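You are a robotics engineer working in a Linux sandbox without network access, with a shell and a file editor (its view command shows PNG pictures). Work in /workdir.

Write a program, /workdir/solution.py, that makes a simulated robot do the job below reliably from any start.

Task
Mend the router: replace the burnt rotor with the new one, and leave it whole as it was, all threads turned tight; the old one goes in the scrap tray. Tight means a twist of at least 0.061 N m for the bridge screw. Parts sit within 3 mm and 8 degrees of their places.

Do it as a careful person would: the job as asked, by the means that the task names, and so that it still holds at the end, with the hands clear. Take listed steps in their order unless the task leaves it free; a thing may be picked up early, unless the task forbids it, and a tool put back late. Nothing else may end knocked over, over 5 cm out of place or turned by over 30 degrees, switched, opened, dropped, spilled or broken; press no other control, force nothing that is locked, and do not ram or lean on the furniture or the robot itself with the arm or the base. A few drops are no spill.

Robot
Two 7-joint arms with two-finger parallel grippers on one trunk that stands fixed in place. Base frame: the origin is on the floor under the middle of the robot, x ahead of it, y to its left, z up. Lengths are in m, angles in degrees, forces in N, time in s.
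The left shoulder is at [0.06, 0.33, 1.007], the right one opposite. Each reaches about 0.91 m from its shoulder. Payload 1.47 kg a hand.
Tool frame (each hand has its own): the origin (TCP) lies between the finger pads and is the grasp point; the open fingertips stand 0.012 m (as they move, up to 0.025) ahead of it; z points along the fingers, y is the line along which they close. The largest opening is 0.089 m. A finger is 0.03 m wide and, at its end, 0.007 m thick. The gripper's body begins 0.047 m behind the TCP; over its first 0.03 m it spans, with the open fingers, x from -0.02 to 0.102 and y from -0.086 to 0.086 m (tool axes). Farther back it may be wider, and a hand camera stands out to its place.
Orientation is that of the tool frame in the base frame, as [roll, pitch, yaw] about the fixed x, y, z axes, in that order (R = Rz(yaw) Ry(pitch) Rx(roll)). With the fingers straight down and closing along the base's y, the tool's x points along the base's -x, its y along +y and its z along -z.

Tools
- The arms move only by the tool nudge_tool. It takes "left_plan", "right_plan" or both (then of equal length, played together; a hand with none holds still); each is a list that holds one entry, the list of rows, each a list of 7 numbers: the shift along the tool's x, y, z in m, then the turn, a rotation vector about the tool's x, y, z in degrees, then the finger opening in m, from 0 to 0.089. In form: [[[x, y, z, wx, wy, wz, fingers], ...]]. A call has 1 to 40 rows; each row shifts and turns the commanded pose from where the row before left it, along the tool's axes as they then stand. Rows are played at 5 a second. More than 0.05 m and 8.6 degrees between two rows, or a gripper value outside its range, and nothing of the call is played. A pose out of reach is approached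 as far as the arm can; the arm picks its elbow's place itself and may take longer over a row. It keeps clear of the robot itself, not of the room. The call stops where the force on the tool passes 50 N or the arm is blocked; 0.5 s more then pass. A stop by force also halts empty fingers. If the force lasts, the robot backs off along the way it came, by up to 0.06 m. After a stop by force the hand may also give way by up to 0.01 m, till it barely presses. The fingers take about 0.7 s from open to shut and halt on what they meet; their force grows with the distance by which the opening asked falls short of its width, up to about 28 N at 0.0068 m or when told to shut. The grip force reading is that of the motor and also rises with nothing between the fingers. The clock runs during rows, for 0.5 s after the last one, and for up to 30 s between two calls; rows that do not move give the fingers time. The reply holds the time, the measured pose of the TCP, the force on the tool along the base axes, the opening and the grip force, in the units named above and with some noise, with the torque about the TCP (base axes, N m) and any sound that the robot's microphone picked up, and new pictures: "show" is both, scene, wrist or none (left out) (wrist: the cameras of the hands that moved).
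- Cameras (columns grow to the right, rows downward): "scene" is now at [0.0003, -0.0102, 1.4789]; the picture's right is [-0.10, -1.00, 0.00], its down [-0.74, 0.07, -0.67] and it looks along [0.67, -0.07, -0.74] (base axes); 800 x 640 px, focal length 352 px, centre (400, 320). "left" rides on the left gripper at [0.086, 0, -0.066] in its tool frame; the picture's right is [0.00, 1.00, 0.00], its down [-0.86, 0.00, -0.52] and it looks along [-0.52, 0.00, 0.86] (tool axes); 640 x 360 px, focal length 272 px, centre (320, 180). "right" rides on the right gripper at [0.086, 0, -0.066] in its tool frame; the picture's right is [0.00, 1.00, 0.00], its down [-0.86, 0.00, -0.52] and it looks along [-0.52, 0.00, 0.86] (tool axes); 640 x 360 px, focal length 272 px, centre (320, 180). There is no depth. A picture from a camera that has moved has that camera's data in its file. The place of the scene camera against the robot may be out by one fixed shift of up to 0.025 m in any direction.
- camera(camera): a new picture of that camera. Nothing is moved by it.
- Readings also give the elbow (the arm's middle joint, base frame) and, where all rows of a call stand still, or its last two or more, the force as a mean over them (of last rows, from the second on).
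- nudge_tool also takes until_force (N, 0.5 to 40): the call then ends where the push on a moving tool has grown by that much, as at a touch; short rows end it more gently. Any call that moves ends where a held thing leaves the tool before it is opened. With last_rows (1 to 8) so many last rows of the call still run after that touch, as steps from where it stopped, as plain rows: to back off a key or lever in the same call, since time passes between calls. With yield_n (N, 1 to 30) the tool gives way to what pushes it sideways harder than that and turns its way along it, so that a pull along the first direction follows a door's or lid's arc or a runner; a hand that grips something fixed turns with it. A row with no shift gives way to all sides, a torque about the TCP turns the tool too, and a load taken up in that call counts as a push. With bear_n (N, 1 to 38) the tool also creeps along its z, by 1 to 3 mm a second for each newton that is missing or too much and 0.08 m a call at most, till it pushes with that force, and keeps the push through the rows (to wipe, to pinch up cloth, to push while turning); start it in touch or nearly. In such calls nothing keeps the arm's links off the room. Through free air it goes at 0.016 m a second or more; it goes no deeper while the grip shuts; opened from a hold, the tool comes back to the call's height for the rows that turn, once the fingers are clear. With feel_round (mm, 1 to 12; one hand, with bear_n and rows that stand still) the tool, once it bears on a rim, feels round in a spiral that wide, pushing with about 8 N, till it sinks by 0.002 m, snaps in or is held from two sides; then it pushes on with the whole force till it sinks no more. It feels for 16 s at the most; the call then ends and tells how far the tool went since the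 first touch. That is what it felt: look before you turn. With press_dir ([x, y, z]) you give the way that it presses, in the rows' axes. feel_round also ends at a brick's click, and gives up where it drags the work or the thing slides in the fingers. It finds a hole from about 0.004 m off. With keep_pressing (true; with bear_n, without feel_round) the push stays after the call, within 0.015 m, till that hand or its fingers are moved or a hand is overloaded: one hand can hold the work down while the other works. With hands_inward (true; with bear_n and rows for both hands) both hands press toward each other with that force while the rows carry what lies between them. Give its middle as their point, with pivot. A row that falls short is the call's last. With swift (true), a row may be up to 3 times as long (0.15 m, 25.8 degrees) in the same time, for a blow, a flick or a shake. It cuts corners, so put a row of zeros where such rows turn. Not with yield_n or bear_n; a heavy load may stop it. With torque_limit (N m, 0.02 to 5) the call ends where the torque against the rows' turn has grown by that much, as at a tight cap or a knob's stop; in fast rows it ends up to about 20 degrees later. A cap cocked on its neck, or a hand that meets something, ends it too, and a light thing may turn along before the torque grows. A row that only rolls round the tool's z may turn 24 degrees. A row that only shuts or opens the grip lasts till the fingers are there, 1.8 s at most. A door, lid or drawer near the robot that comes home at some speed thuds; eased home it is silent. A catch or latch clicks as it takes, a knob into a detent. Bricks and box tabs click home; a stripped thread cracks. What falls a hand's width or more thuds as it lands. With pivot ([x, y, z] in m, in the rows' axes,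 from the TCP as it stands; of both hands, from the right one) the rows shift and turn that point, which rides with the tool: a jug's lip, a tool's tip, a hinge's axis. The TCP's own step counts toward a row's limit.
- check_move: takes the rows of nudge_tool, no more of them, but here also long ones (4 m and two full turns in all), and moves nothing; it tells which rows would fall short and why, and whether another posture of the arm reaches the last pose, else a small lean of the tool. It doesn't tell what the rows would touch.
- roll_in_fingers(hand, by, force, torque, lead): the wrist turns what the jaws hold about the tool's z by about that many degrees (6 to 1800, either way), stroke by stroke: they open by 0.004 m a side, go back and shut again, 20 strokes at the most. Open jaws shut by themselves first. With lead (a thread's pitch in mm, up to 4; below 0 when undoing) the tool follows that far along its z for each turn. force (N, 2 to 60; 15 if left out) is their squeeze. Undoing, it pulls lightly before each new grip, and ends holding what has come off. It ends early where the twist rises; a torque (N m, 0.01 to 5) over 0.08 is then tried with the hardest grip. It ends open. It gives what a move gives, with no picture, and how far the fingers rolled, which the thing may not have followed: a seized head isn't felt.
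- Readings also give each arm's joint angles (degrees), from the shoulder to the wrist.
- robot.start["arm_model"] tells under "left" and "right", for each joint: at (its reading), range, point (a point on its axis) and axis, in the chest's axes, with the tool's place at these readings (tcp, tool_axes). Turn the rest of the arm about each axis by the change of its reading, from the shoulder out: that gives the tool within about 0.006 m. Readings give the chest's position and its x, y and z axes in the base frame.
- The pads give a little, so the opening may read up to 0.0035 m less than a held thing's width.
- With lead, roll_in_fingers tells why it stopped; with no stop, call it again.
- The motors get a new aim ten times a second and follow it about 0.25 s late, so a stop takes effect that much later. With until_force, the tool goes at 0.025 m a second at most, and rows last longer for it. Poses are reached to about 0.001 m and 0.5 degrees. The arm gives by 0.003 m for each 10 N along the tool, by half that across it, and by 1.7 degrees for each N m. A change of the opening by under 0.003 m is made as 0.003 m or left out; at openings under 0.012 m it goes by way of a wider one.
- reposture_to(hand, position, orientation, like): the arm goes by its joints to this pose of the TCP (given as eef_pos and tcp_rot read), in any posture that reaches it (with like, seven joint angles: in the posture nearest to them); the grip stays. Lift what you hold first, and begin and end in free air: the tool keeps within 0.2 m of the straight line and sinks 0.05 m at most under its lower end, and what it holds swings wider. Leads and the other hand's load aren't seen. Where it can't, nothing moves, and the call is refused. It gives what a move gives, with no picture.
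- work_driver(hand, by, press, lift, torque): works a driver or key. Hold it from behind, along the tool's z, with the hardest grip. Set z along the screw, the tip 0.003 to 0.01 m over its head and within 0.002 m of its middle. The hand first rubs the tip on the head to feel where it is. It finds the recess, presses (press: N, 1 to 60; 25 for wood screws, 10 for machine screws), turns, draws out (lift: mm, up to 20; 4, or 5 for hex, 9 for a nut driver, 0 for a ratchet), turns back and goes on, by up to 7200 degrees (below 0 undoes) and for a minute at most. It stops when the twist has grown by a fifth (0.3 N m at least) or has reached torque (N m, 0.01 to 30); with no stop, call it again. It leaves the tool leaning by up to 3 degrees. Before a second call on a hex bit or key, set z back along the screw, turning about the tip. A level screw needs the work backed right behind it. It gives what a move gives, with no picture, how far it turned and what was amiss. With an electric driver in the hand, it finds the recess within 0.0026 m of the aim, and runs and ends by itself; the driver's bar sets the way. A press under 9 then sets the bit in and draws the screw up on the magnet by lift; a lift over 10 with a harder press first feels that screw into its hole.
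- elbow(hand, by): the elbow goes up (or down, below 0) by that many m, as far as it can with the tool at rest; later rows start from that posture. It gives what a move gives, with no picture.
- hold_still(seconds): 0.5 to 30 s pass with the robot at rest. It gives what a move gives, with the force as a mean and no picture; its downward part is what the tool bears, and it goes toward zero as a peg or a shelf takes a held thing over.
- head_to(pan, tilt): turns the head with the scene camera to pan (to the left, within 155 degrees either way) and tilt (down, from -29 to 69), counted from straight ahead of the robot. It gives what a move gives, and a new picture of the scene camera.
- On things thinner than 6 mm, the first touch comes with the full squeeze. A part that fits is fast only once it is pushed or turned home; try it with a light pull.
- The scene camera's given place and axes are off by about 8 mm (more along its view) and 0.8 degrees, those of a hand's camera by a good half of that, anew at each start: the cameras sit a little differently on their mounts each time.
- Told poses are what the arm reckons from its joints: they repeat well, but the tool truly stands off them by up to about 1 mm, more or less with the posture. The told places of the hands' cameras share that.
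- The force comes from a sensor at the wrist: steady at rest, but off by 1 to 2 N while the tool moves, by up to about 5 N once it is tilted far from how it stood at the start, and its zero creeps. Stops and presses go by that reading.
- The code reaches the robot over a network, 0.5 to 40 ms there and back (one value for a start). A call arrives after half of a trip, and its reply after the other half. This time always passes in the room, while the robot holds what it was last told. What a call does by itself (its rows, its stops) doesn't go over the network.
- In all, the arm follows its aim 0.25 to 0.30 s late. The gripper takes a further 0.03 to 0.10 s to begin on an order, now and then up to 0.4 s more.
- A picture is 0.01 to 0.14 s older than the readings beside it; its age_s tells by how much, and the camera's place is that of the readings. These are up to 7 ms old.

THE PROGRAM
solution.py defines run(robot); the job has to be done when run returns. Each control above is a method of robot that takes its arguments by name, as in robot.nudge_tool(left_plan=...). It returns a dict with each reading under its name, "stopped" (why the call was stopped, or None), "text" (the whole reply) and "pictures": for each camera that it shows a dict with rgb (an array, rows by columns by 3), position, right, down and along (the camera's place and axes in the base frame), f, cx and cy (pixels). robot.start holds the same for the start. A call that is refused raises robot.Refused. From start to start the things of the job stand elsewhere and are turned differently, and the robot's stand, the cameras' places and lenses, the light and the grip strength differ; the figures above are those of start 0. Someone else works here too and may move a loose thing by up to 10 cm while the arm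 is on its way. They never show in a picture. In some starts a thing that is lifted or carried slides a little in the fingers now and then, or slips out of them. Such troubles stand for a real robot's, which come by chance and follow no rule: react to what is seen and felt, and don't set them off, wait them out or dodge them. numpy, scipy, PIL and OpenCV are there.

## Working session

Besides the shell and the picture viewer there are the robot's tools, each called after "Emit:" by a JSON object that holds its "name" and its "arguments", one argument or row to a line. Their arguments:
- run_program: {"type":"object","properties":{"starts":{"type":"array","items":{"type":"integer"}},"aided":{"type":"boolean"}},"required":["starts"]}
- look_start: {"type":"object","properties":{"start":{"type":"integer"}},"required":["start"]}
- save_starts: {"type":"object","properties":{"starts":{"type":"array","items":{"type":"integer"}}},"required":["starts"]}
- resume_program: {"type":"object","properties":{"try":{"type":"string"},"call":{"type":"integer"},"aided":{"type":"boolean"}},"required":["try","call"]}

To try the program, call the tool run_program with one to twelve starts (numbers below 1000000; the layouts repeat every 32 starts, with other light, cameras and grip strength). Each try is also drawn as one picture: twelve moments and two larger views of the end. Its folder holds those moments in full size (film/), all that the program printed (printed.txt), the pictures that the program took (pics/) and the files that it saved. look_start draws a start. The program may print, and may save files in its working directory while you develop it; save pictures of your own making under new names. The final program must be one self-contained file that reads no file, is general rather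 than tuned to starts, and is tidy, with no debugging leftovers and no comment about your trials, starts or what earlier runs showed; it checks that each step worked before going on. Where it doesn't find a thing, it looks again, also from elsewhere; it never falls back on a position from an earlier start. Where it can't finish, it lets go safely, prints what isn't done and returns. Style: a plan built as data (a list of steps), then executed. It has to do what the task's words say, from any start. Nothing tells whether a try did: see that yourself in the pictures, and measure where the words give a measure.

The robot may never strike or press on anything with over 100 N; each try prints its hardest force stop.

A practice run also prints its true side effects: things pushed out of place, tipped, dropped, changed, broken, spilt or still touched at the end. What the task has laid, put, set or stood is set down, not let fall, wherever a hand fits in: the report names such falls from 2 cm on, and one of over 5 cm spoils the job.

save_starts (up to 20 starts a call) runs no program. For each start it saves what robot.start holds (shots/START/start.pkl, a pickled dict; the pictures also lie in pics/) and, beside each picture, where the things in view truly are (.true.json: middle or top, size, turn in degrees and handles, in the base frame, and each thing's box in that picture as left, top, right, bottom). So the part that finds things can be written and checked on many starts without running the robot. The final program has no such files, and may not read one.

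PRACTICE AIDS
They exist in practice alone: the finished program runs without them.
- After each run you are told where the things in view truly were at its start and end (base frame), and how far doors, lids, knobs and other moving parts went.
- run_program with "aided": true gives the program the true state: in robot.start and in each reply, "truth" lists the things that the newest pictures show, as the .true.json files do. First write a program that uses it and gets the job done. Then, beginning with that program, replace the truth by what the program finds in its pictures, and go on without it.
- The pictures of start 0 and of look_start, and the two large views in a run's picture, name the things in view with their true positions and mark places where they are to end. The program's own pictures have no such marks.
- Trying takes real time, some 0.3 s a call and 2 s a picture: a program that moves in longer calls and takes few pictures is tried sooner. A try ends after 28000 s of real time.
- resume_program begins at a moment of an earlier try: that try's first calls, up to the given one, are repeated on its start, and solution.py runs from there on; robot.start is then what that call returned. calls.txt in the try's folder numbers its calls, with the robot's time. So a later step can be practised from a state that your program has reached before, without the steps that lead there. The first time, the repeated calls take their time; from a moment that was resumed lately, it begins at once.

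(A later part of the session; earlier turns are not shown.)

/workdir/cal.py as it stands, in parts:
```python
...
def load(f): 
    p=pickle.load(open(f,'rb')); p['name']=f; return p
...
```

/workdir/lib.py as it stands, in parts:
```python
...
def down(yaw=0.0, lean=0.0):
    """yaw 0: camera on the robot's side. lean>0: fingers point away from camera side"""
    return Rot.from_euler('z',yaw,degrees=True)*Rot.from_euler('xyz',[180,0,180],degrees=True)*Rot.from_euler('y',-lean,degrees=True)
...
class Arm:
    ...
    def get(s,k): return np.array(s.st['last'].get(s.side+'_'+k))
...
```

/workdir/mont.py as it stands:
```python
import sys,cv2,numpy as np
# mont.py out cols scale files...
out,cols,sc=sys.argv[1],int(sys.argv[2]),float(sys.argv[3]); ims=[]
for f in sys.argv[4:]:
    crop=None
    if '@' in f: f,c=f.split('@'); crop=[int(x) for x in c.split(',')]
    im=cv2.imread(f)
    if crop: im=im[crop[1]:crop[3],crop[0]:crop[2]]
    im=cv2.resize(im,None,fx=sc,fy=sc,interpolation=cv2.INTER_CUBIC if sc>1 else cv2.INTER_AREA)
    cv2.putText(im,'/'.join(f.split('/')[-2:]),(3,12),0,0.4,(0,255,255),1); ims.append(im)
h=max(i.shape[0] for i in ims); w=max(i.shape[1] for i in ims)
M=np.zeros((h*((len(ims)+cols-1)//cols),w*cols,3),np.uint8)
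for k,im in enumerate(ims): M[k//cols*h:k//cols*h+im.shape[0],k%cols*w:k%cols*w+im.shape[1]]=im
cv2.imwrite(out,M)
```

View /workdir/v/a.png

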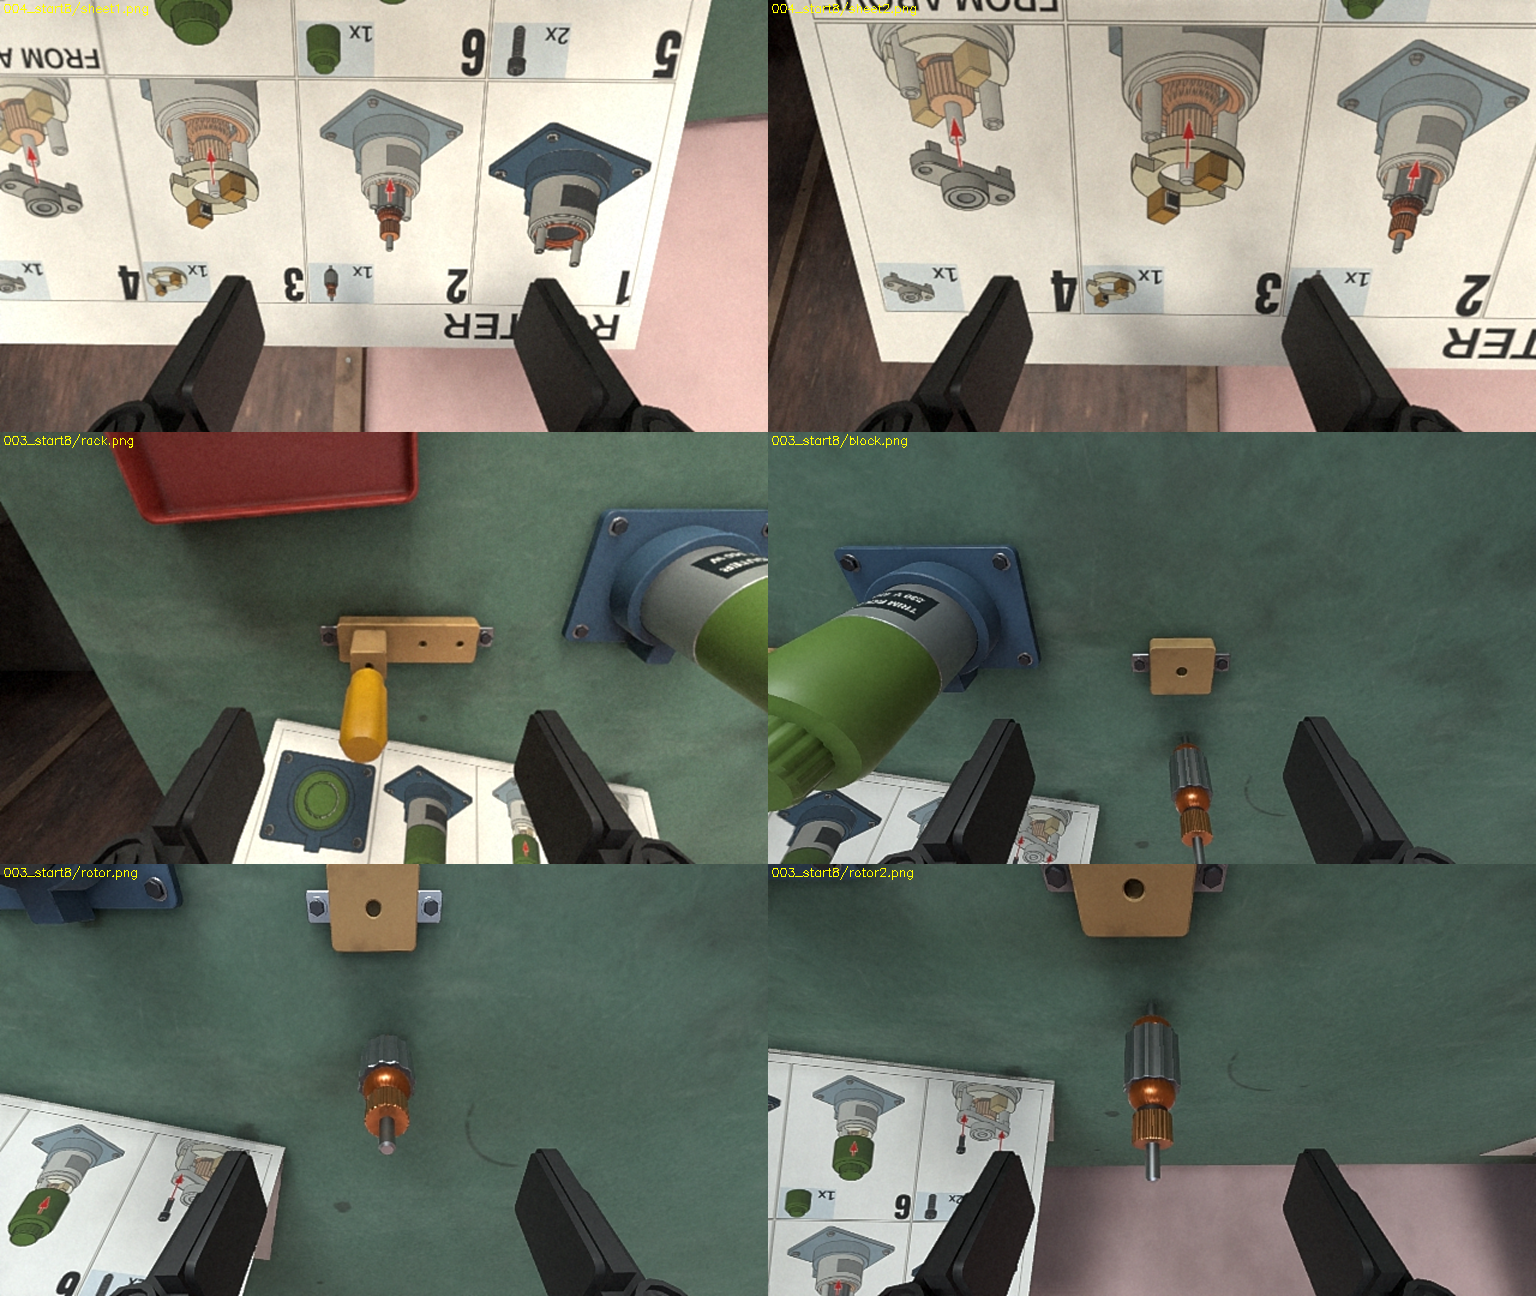

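```bash
cd /workdir; python3 mont.py v/a.png 4 0.62 $(for i in 1 2 3 4 5 6 7 9 10 11 12 13 14 15 16 17 18 19 20 21; do echo shots/$i/pics/000_left.png; done); cat > t.py <<'E'
import json,glob,numpy as np
for s in range(32):
    T={}
    for f in glob.glob(f'shots/{s}/pics/*.true.json'):
        for t in json.load(open(f))['things']: T[t['name']]=t
    g=lambda n,k='centre':np.array(T[n][k][:2]) if n in T else np.full(2,np.nan)
    r=g('router cap'); n=g('new rotor'); t=g('scrap tray inside','top'); S=np.array([0.06,0.33])
    print(s,r,'rotor',n,'dS %.3f dR %.3f'%(np.linalg.norm(n-S),np.linalg.norm(n-r)),'tray',t,T.get('scrap tray inside',{}).get('yaw'),'dS %.3f dR %.3f dir %.0f'%(np.linalg.norm(t-S),np.linalg.norm(t-r),np.degrees(np.arctan2(*(t-S)[::-1]))),'leaf',g('leaflet')-r, T.get('leaflet',{}).get('size'),T.get('leaflet',{}).get('yaw'))
import pickle
st=pickle.load(open('shots/3/start.pkl','rb')); print(st.keys()); print(st['arm_model'])
E
python3 t.py
```

```text
0 [ 0.649 -0.006] rotor [0.631 0.18 ] dS 0.590 dR 0.187 tray [ 0.553 -0.302] -63.0 dS 0.802 dR 0.311 dir -52 leaf [nan nan] None None
1 [0.599 0.044] rotor [0.499 0.035] dS 0.529 dR 0.100 tray [ 0.529 -0.123] -73.0 dS 0.652 dR 0.181 dir -44 leaf [nan nan] None None
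2 [0.649 0.044] rotor [0.758 0.012] dS 0.767 dR 0.114 tray [ 0.586 -0.231] -47.0 dS 0.769 dR 0.282 dir -47 leaf [nan nan] None None
3 [0.699 0.144] rotor [0.762 0.309] dS 0.702 dR 0.177 tray [ 0.576 -0.153] -77.0 dS 0.707 dR 0.321 dir -43 leaf [nan nan] None None
4 [0.699 0.144] rotor [0.699 0.368] dS 0.640 dR 0.224 tray [ 0.621 -0.109] -71.0 dS 0.712 dR 0.265 dir -38 leaf [nan nan] None None
5 [ 0.549 -0.006] rotor [ 0.662 -0.008] dS 0.690 dR 0.113 tray [ 0.466 -0.197] -111.0 dS 0.665 dR 0.208 dir -52 leaf [nan nan] None None
6 [ 0.649 -0.006] rotor [0.582 0.232] dS 0.531 dR 0.247 tray [ 0.51  -0.213] -72.0 dS 0.705 dR 0.249 dir -50 leaf [nan nan] None None
7 [0.549 0.144] rotor [0.55 0.06] dS 0.559 dR 0.084 tray [ 0.532 -0.13 ] -73.0 dS 0.659 dR 0.275 dir -44 leaf [nan nan] None None
8 [0.549 0.094] rotor [0.658 0.302] dS 0.599 dR 0.235 tray [ 0.499 -0.195] -76.0 dS 0.684 dR 0.293 dir -50 leaf [nan nan] None None
9 [0.649 0.044] rotor [0.574 0.037] dS 0.592 dR 0.075 tray [ 0.592 -0.279] -53.0 dS 0.809 dR 0.328 dir -49 leaf [nan nan] None None
10 [0.549 0.044] rotor [0.453 0.293] dS 0.395 dR 0.267 tray [ 0.467 -0.169] -70.0 dS 0.644 dR 0.228 dir -51 leaf [nan nan] None None
11 [ 0.649 -0.006] rotor [ 0.555 -0.053] dS 0.626 dR 0.105 tray [ 0.622 -0.332] -90.0 dS 0.868 dR 0.327 dir -50 leaf [nan nan] None None
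12 [0.649 0.094] rotor [0.766 0.285] dS 0.707 dR 0.224 tray [ 0.592 -0.215] -54.0 dS 0.762 dR 0.314 dir -46 leaf [nan nan] None None
13 [ 0.649 -0.006] rotor [0.553 0.067] dS 0.559 dR 0.121 tray [ 0.571 -0.226] -108.0 dS 0.755 dR 0.233 dir -47 leaf [nan nan] None None
14 [0.599 0.144] rotor [0.622 0.23 ] dS 0.571 dR 0.089 tray [ 0.515 -0.031] -48.0 dS 0.581 dR 0.194 dir -38 leaf [nan nan] None None
15 [0.549 0.094] rotor [0.48  0.246] dS 0.428 dR 0.167 tray [ 0.463 -0.138] -50.0 dS 0.618 dR 0.247 dir -49 leaf [nan nan] None None
16 [0.649 0.044] rotor [0.775 0.088] dS 0.755 dR 0.133 tray [ 0.549 -0.183] -72.0 dS 0.709 dR 0.248 dir -46 leaf [nan nan] None None
17 [0.649 0.044] rotor [ 0.679 -0.031] dS 0.717 dR 0.081 tray [ 0.586 -0.282] -101.0 dS 0.807 dR 0.332 dir -49 leaf [nan nan] None None
18 [ 0.599 -0.006] rotor [0.537 0.064] dS 0.546 dR 0.094 tray [ 0.486 -0.323] -75.0 dS 0.780 dR 0.337 dir -57 leaf [nan nan] None None
19 [0.649 0.044] rotor [0.74  0.065] dS 0.730 dR 0.093 tray [ 0.583 -0.256] -84.0 dS 0.785 dR 0.307 dir -48 leaf [nan nan] None None
20 [ 0.549 -0.006] rotor [0.503 0.125] dS 0.488 dR 0.139 tray [ 0.473 -0.278] -89.0 dS 0.735 dR 0.282 dir -56 leaf [nan nan] None None
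21 [0.549 0.044] rotor [ 0.509 -0.047] dS 0.586 dR 0.099 tray [ 0.478 -0.267] -95.0 dS 0.729 dR 0.319 dir -55 leaf [nan nan] None None
22 [ 0.549 -0.056] rotor [ 0.64  -0.047] dS 0.692 dR 0.091 tray [ 0.458 -0.229] -103.0 dS 0.686 dR 0.195 dir -55 leaf [nan nan] None None
23 [0.649 0.044] rotor [0.49 0.07] dS 0.502 dR 0.161 tray [ 0.588 -0.2  ] -71.0 dS 0.748 dR 0.252 dir -45 leaf [nan nan] None None
24 [0.599 0.044] rotor [0.55  0.211] dS 0.504 dR 0.174 tray [ 0.498 -0.171] -43.0 dS 0.665 dR 0.238 dir -49 leaf [nan nan] None None
25 [ 0.599 -0.006] rotor [0.49  0.078] dS 0.498 dR 0.138 tray [ 0.529 -0.202] -114.0 dS 0.709 dR 0.208 dir -49 leaf [nan nan] None None
26 [0.549 0.144] rotor [0.631 0.364] dS 0.572 dR 0.235 tray [ 0.445 -0.061] -94.0 dS 0.549 dR 0.230 dir -45 leaf [nan nan] None None
27 [0.649 0.044] rotor [0.505 0.153] dS 0.479 dR 0.181 tray [ 0.501 -0.116] -71.0 dS 0.627 dR 0.218 dir -45 leaf [nan nan] None None
28 [0.649 0.044] rotor [0.747 0.081] dS 0.731 dR 0.105 tray [ 0.588 -0.174] -93.0 dS 0.730 dR 0.226 dir -44 leaf [nan nan] None None
29 [ 0.549 -0.006] rotor [0.383 0.048] dS 0.429 dR 0.175 tray [ 0.461 -0.244] -95.0 dS 0.700 dR 0.254 dir -55 leaf [nan nan] None None
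30 [0.649 0.044] rotor [0.726 0.05 ] dS 0.722 dR 0.077 tray [ 0.542 -0.228] -63.0 dS 0.737 dR 0.292 dir -49 leaf [nan nan] None None
31 [0.649 0.094] rotor [0.507 0.116] dS 0.496 dR 0.144 tray [ 0.52  -0.081] -70.0 dS 0.617 dR 0.217 dir -42 leaf [nan nan] None None
dict_keys(['stopped', 'text', 'time_s', 'left_eef_pos', 'left_tcp_rot', 'left_force', 'left_torque', 'left_opening', 'left_grip_force', 'left_joint angles', 'left_elbow', 'right_eef_pos', 'right_tcp_rot', 'right_force', 'right_torque', 'right_opening', 'right_grip_force', 'right_joint angles', 'right_elbow', 'chest position', 'chest axes', 'head pan, tilt', 'pictures', 'arm_model'])
{'left': {'at': [68.42, -32.52, -38.67, 121.54, -19.66, 85.26, -143.95], 'range': [[-175.0, 175.0], [-116.0, 118.0], [-175.0, 175.0], [-3.0, 181.0], [-175.0, 175.0], [-95.0, 178.0], [-175.0, 175.0]], 'point': [[0.06, 0.33, 0.0], [0.06, 0.33, 0.0], [0.0021, 0.4765, 0.2471], [0.0453, 0.4564, 0.2691], [0.3413, 0.2727, 0.3133], [0.3413, 0.2727, 0.3133], [0.4026, 0.2279, 0.2162]], 'axis': [[0.0, 0.0, -1.0], [0.9299, 0.3678, 0.0], [0.1977, -0.4999, -0.8432], [0.5323, 0.7771, -0.3359], [-0.805, 0.5874, 0.0833], [0.5894, 0.8078, -0.0007], [0.001, 0.0001, 1.0]], 'slides': [False, False, False, False, False, False, False], 'tcp': [0.4025, 0.2279, 0.0664], 'tool_axes': [[-1.0, 0.0011, 0.001], [0.0011, 1.0, -0.0001], [-0.001, -0.0001, -1.0]]}, 'right': {'at': [34.99, -7.3, 4.03, 91.2, 0.5, 96.11, -140.97], 'range': [[-175.0, 175.0], [-116.0, 118.0], [-175.0, 175.0], [-3.0, 181.0], [-175.0, 175.0], [-95.0, 178.0], [-175.0, 175.0]], 'point': [[0.06, -0.33, 0.0], [0.06, -0.33, 0.0], [0.0295, -0.3514, 0.2906], [0.0699, -0.3185, 0.2973], [0.3276, -0.1086, 0.4107], [0.3276, -0.1086, 0.4107], [0.3866, -0.0608, 0.3136]], 'axis': [[0.0, 0.0, 1.0], [-0.5735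, 0.8192, 0.0], [-0.1041, -0.0729, 0.9919], [-0.6292, 0.7772, -0.0089], [0.7723, 0.6264, 0.106], [-0.6299, 0.7766, -0.0003], [-0.0001, -0.0005, -1.0]], 'slides': [False, False, False, False, False, False, False], 'tcp': [0.3866, -0.0609, 0.1638], 'tool_axes': [[-1.0, -0.0003, 0.0001], [-0.0003, 1.0, -0.0005], [-0.0001, -0.0005, -1.0]]}}
```

View /workdir/v/a.png

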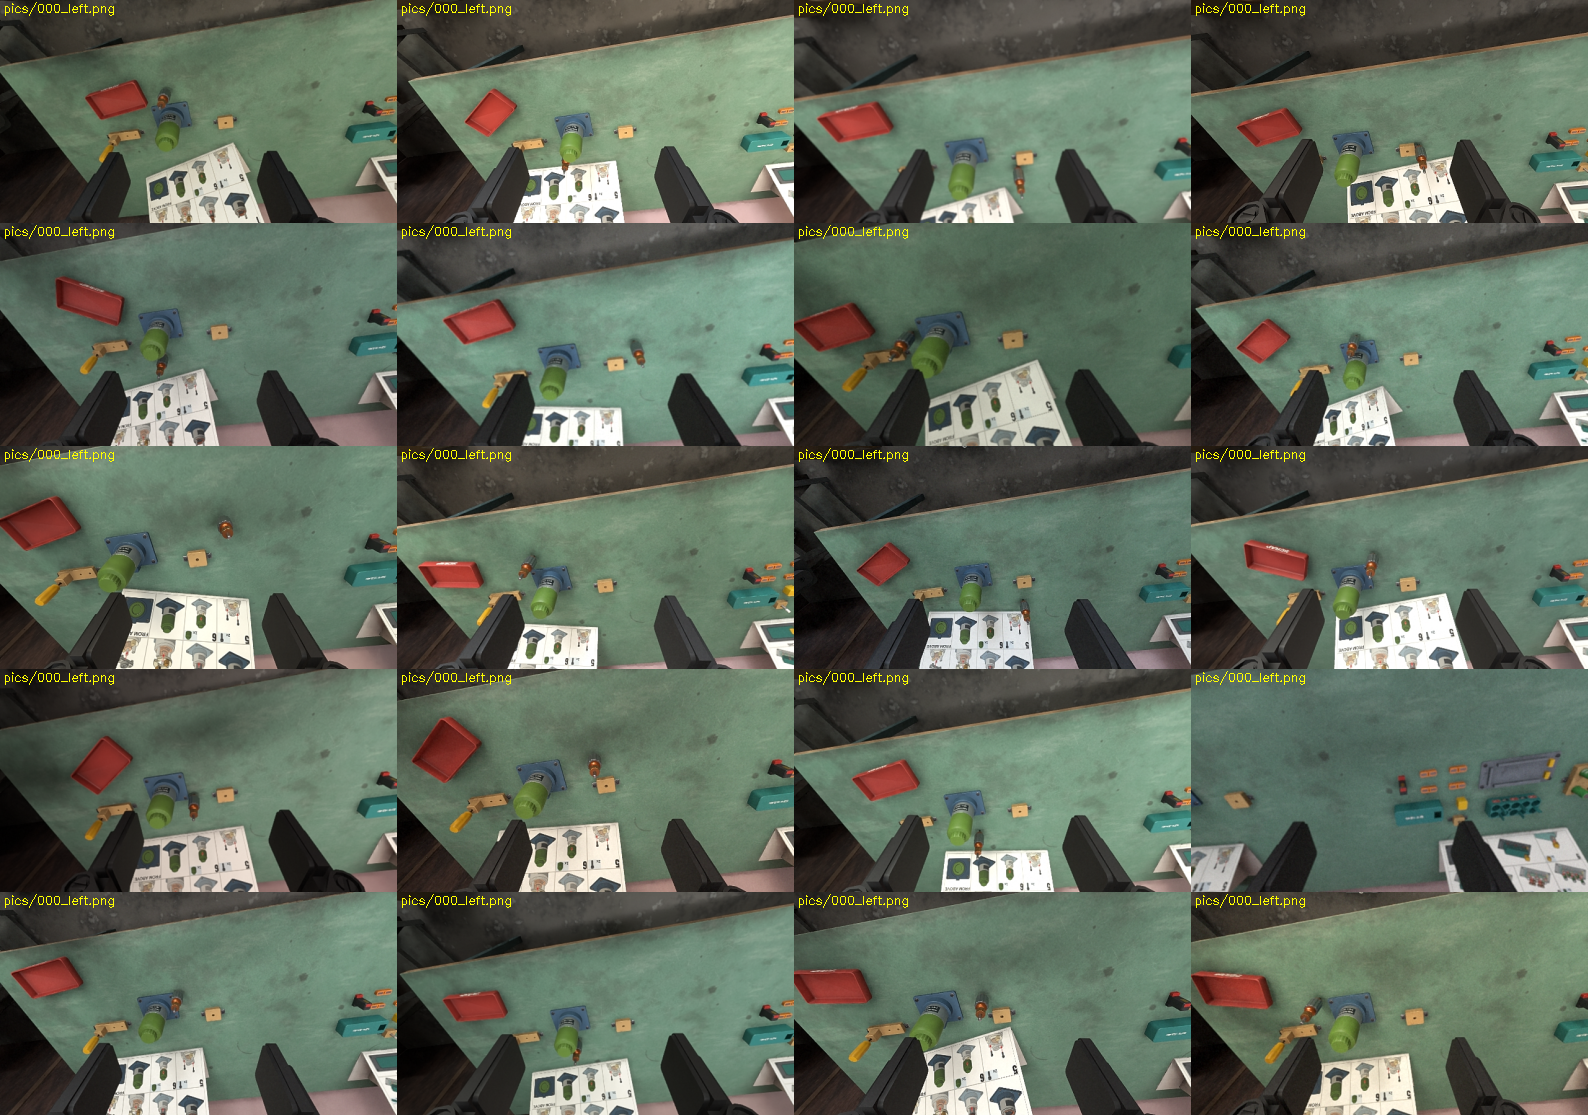

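```bash
cd /workdir; mkdir -p old; mv e[0-9]*.py old/; cat > core.py <<'E'
import numpy as np, cv2, pickle
from scipy.spatial.transform import Rotation
np.set_printoptions(precision=4, suppress=True, linewidth=170)

UP = np.array([0.0, 0.0, 1.0])

def facing(yaw, lean=0.0):
    return Rotation.from_euler('ZY', [yaw, 180 - lean], degrees=True)

def pose(point, yaw, lean=0.0):
    return np.array([*point, yaw, lean], float)

def heading(yaw):
    return np.array([np.cos(np.radians(yaw)), np.sin(np.radians(yaw)), 0.0])

class Hand:
    def __init__(self, robot, side, readings):
        self.robot, self.side, self.readings = robot, side, readings
        j7 = self.read('joint angles')[6]
        self.goal = pose(self.position, (160 + j7) if side == 'left' else (-160 - j7))
        self.opening = min(float(self.read('opening')), 0.089) if self.read('grip_force') < 3 else 0.0
        self.resync()

    def read(self, name):
        return np.array(self.readings[f'{self.side}_{name}'], float)

    @property
    def position(self):
        return self.read('eef_pos')

    @property
    def rotation(self):
        return Rotation.from_euler('xyz', self.read('tcp_rot'), degrees=True)

    def resync(self):
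        self.aim = self.position, self.rotation
        y, z = self.rotation.apply([[0, 1, 0], [0, 0, 1]])
        yaw = np.degrees(np.arctan2(-y[0], y[1]))
        yaw += 360 * round((self.goal[3] - yaw) / 360)
        self.goal = pose(self.position, yaw, np.degrees(np.arctan2(z @ heading(yaw), -z[2])))

    def row(self, goal):
        at, turned = self.aim
        shift = np.round(turned.inv().apply(goal[:3] - at), 4)
        turn = np.round((turned.inv() * facing(*goal[3:])).as_rotvec(degrees=True), 2)
        self.aim = at + turned.apply(shift), turned * Rotation.from_rotvec(turn, degrees=True)
        self.goal = goal
        return [*shift.tolist(), *turn.tolist(), float(self.opening)]

    def rows(self, goal, step=0.04, turn=8.0):
        start, way = self.goal, goal - self.goal
        count = max(1, int(np.ceil(max(np.linalg.norm(way[:3]) / step, np.linalg.norm(way[3:]) / turn) - 1e-6)))
        return [self.row(start + way * (i + 1) / count) for i in range(count)]

    def play(self, rows, **options):
        for i in range(0, len(rows), 40):
            reply = self.robot.nudge_tool(**{f'{self.side}_plan': [rows[i:i + 40]]}, **options)
            self.readings.update(reply)
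            if reply['stopped']:
                self.resync()
                break
        return reply

    def move(self, *goals, opening=None, step=0.04, turn=8.0, still=0, **options):
        if opening is not None:
            self.opening = opening
        rows = [row for goal in goals for row in self.rows(goal, step, turn)]
        return self.play(rows + [self.row(self.goal) for _ in range(still)], **options)

    def say(self, tag=''):
        r = self.readings
        print(f'{tag:14s}', self.side[0], self.position, 'e', np.round((self.position - self.goal[:3]) * 1e3, 1), np.round((self.rotation * facing(*self.goal[3:]).inv()).as_rotvec(degrees=True), 1),
              'F', self.read('force'), 'T', self.read('torque'), 'g', self.read('opening'), self.read('grip_force'), 'J7', self.read('joint angles')[6], r.get('heard', ''), (r['stopped'] or '')[:110], 't', r['time_s'])
        r.pop('heard', None)

    def snap(self, name):
        reply = self.robot.camera(camera=self.side); self.readings.update(reply)
        pic = dict(reply['pictures'][self.side], tcp=self.position, rot=self.read('tcp_rot'), truth=reply.get('truth'), opening=self.read('opening'))
        pickle.dump(pic, open(name + '.pkl', 'wb'))
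        return pic

def dz(z): return np.array([0, 0, z, 0, 0])
def tr(readings, name): return [(t.get('centre', t.get('top')), t['yaw'], t.get('tilt')) for t in readings.get('truth', []) if t['name'] == name]
E
cat > mk.sh <<'E'
#!/bin/bash
cat core.py $1 > solution.py
E
cat > d1.py <<'E'
def run(robot):
    import time; t0=time.time()
    rd=dict(robot.start); L=Hand(robot,'left',rd); R=Hand(robot,'right',rd)
    print(L.goal,R.goal)
    T={}
    def note():
        for t in rd['truth']:
            c=np.array(t.get('centre',t.get('top')))
            if t['name'] in T and np.linalg.norm(T[t['name']]-c)>0.002 and 'screw' not in t['name']: print('MOVED',t['name'],T[t['name']],c,rd['time_s'])
            T[t['name']]=c
    note()
    R.move(pose((0.36,-0.25,1.08),0,15),still=2); R.snap('surveyR'); note()
    R.move(pose((0.28,-0.50,1.08),0),opening=0,still=3); R.say('rest')
    L.move(pose((0.42,0.12,1.08),9,15),still=2); L.snap('surveyL'); note()
    c=T['router cap']*[1,1,0]
    for k,(yaw,lean,back,z) in enumerate([(9,25,0.08,0.95),(9,0,0,0.96),(99,0,0,0.96),(189,0,0,0.96),(279,0,0,0.96),(279,20,0.07,0.95)]):
        L.move(pose(c+z*UP-back*heading(yaw),yaw,lean),still=2); L.say('cal'); L.snap(f'cal{k}'); note()
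    n=T['new rotor']*[1,1,0]; S=np.array([0.06,0.33,0]); u=(n-S)/np.linalg.norm(n-S)
    q=S+u*min(np.linalg.norm(n-S),0.67)
    for k,yaw in enumerate((189,99,9)):
        L.move(pose(q+0.95*UP,yaw),still=2); L.say('rot'); L.snap(f'rot{k}'); note()
    L.move(pose(c+0.95*UP,9),pose(c+0.866*UP,9),still=2); L.say('open')
    for yaw in (9,99):
        L.move(pose(c+0.866*UP,yaw),opening=0.089,still=2)
        L.move(opening=0,still=5); L.move(still=3); L.say('shut'); 
        for d in (1,-1,0):
            L.move(pose(c+0.866*UP+heading(yaw+90)*d*1e-3,yaw),still=4); L.say(f'd {d}'); print('     ',np.round((L.position-c)@heading(yaw+90)*1e3,2),np.round(L.read('mean force')@heading(yaw+90),2))
        if yaw==9: L.move(opening=0.089,still=3)
    L.move(L.goal+dz(0.012),step=0.003); L.say('pop')
    L.move(L.goal+dz(0.075),still=2); L.say('up'); L.snap('capheld'); note()
    L.move(pose(c+0.885*UP,99),step=0.01); L.say('down')
    L.move(pose(c+0.858*UP,99),step=0.002,until_force=18); L.say('push'); print(tr(rd,'router cap'))
    L.move(opening=0.089,still=3); L.move(pose(c+0.95*UP,99),still=2); L.snap('capback'); print(tr(rd,'router cap'))
    print('real',time.time()-t0,t0)
E
./mk.sh d1.py; python3 -c "
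from core import *
import lib
print((facing(30,20)*lib.down(30,20).inv()).magnitude())"
```

```text
2.425451133385617e-16
```

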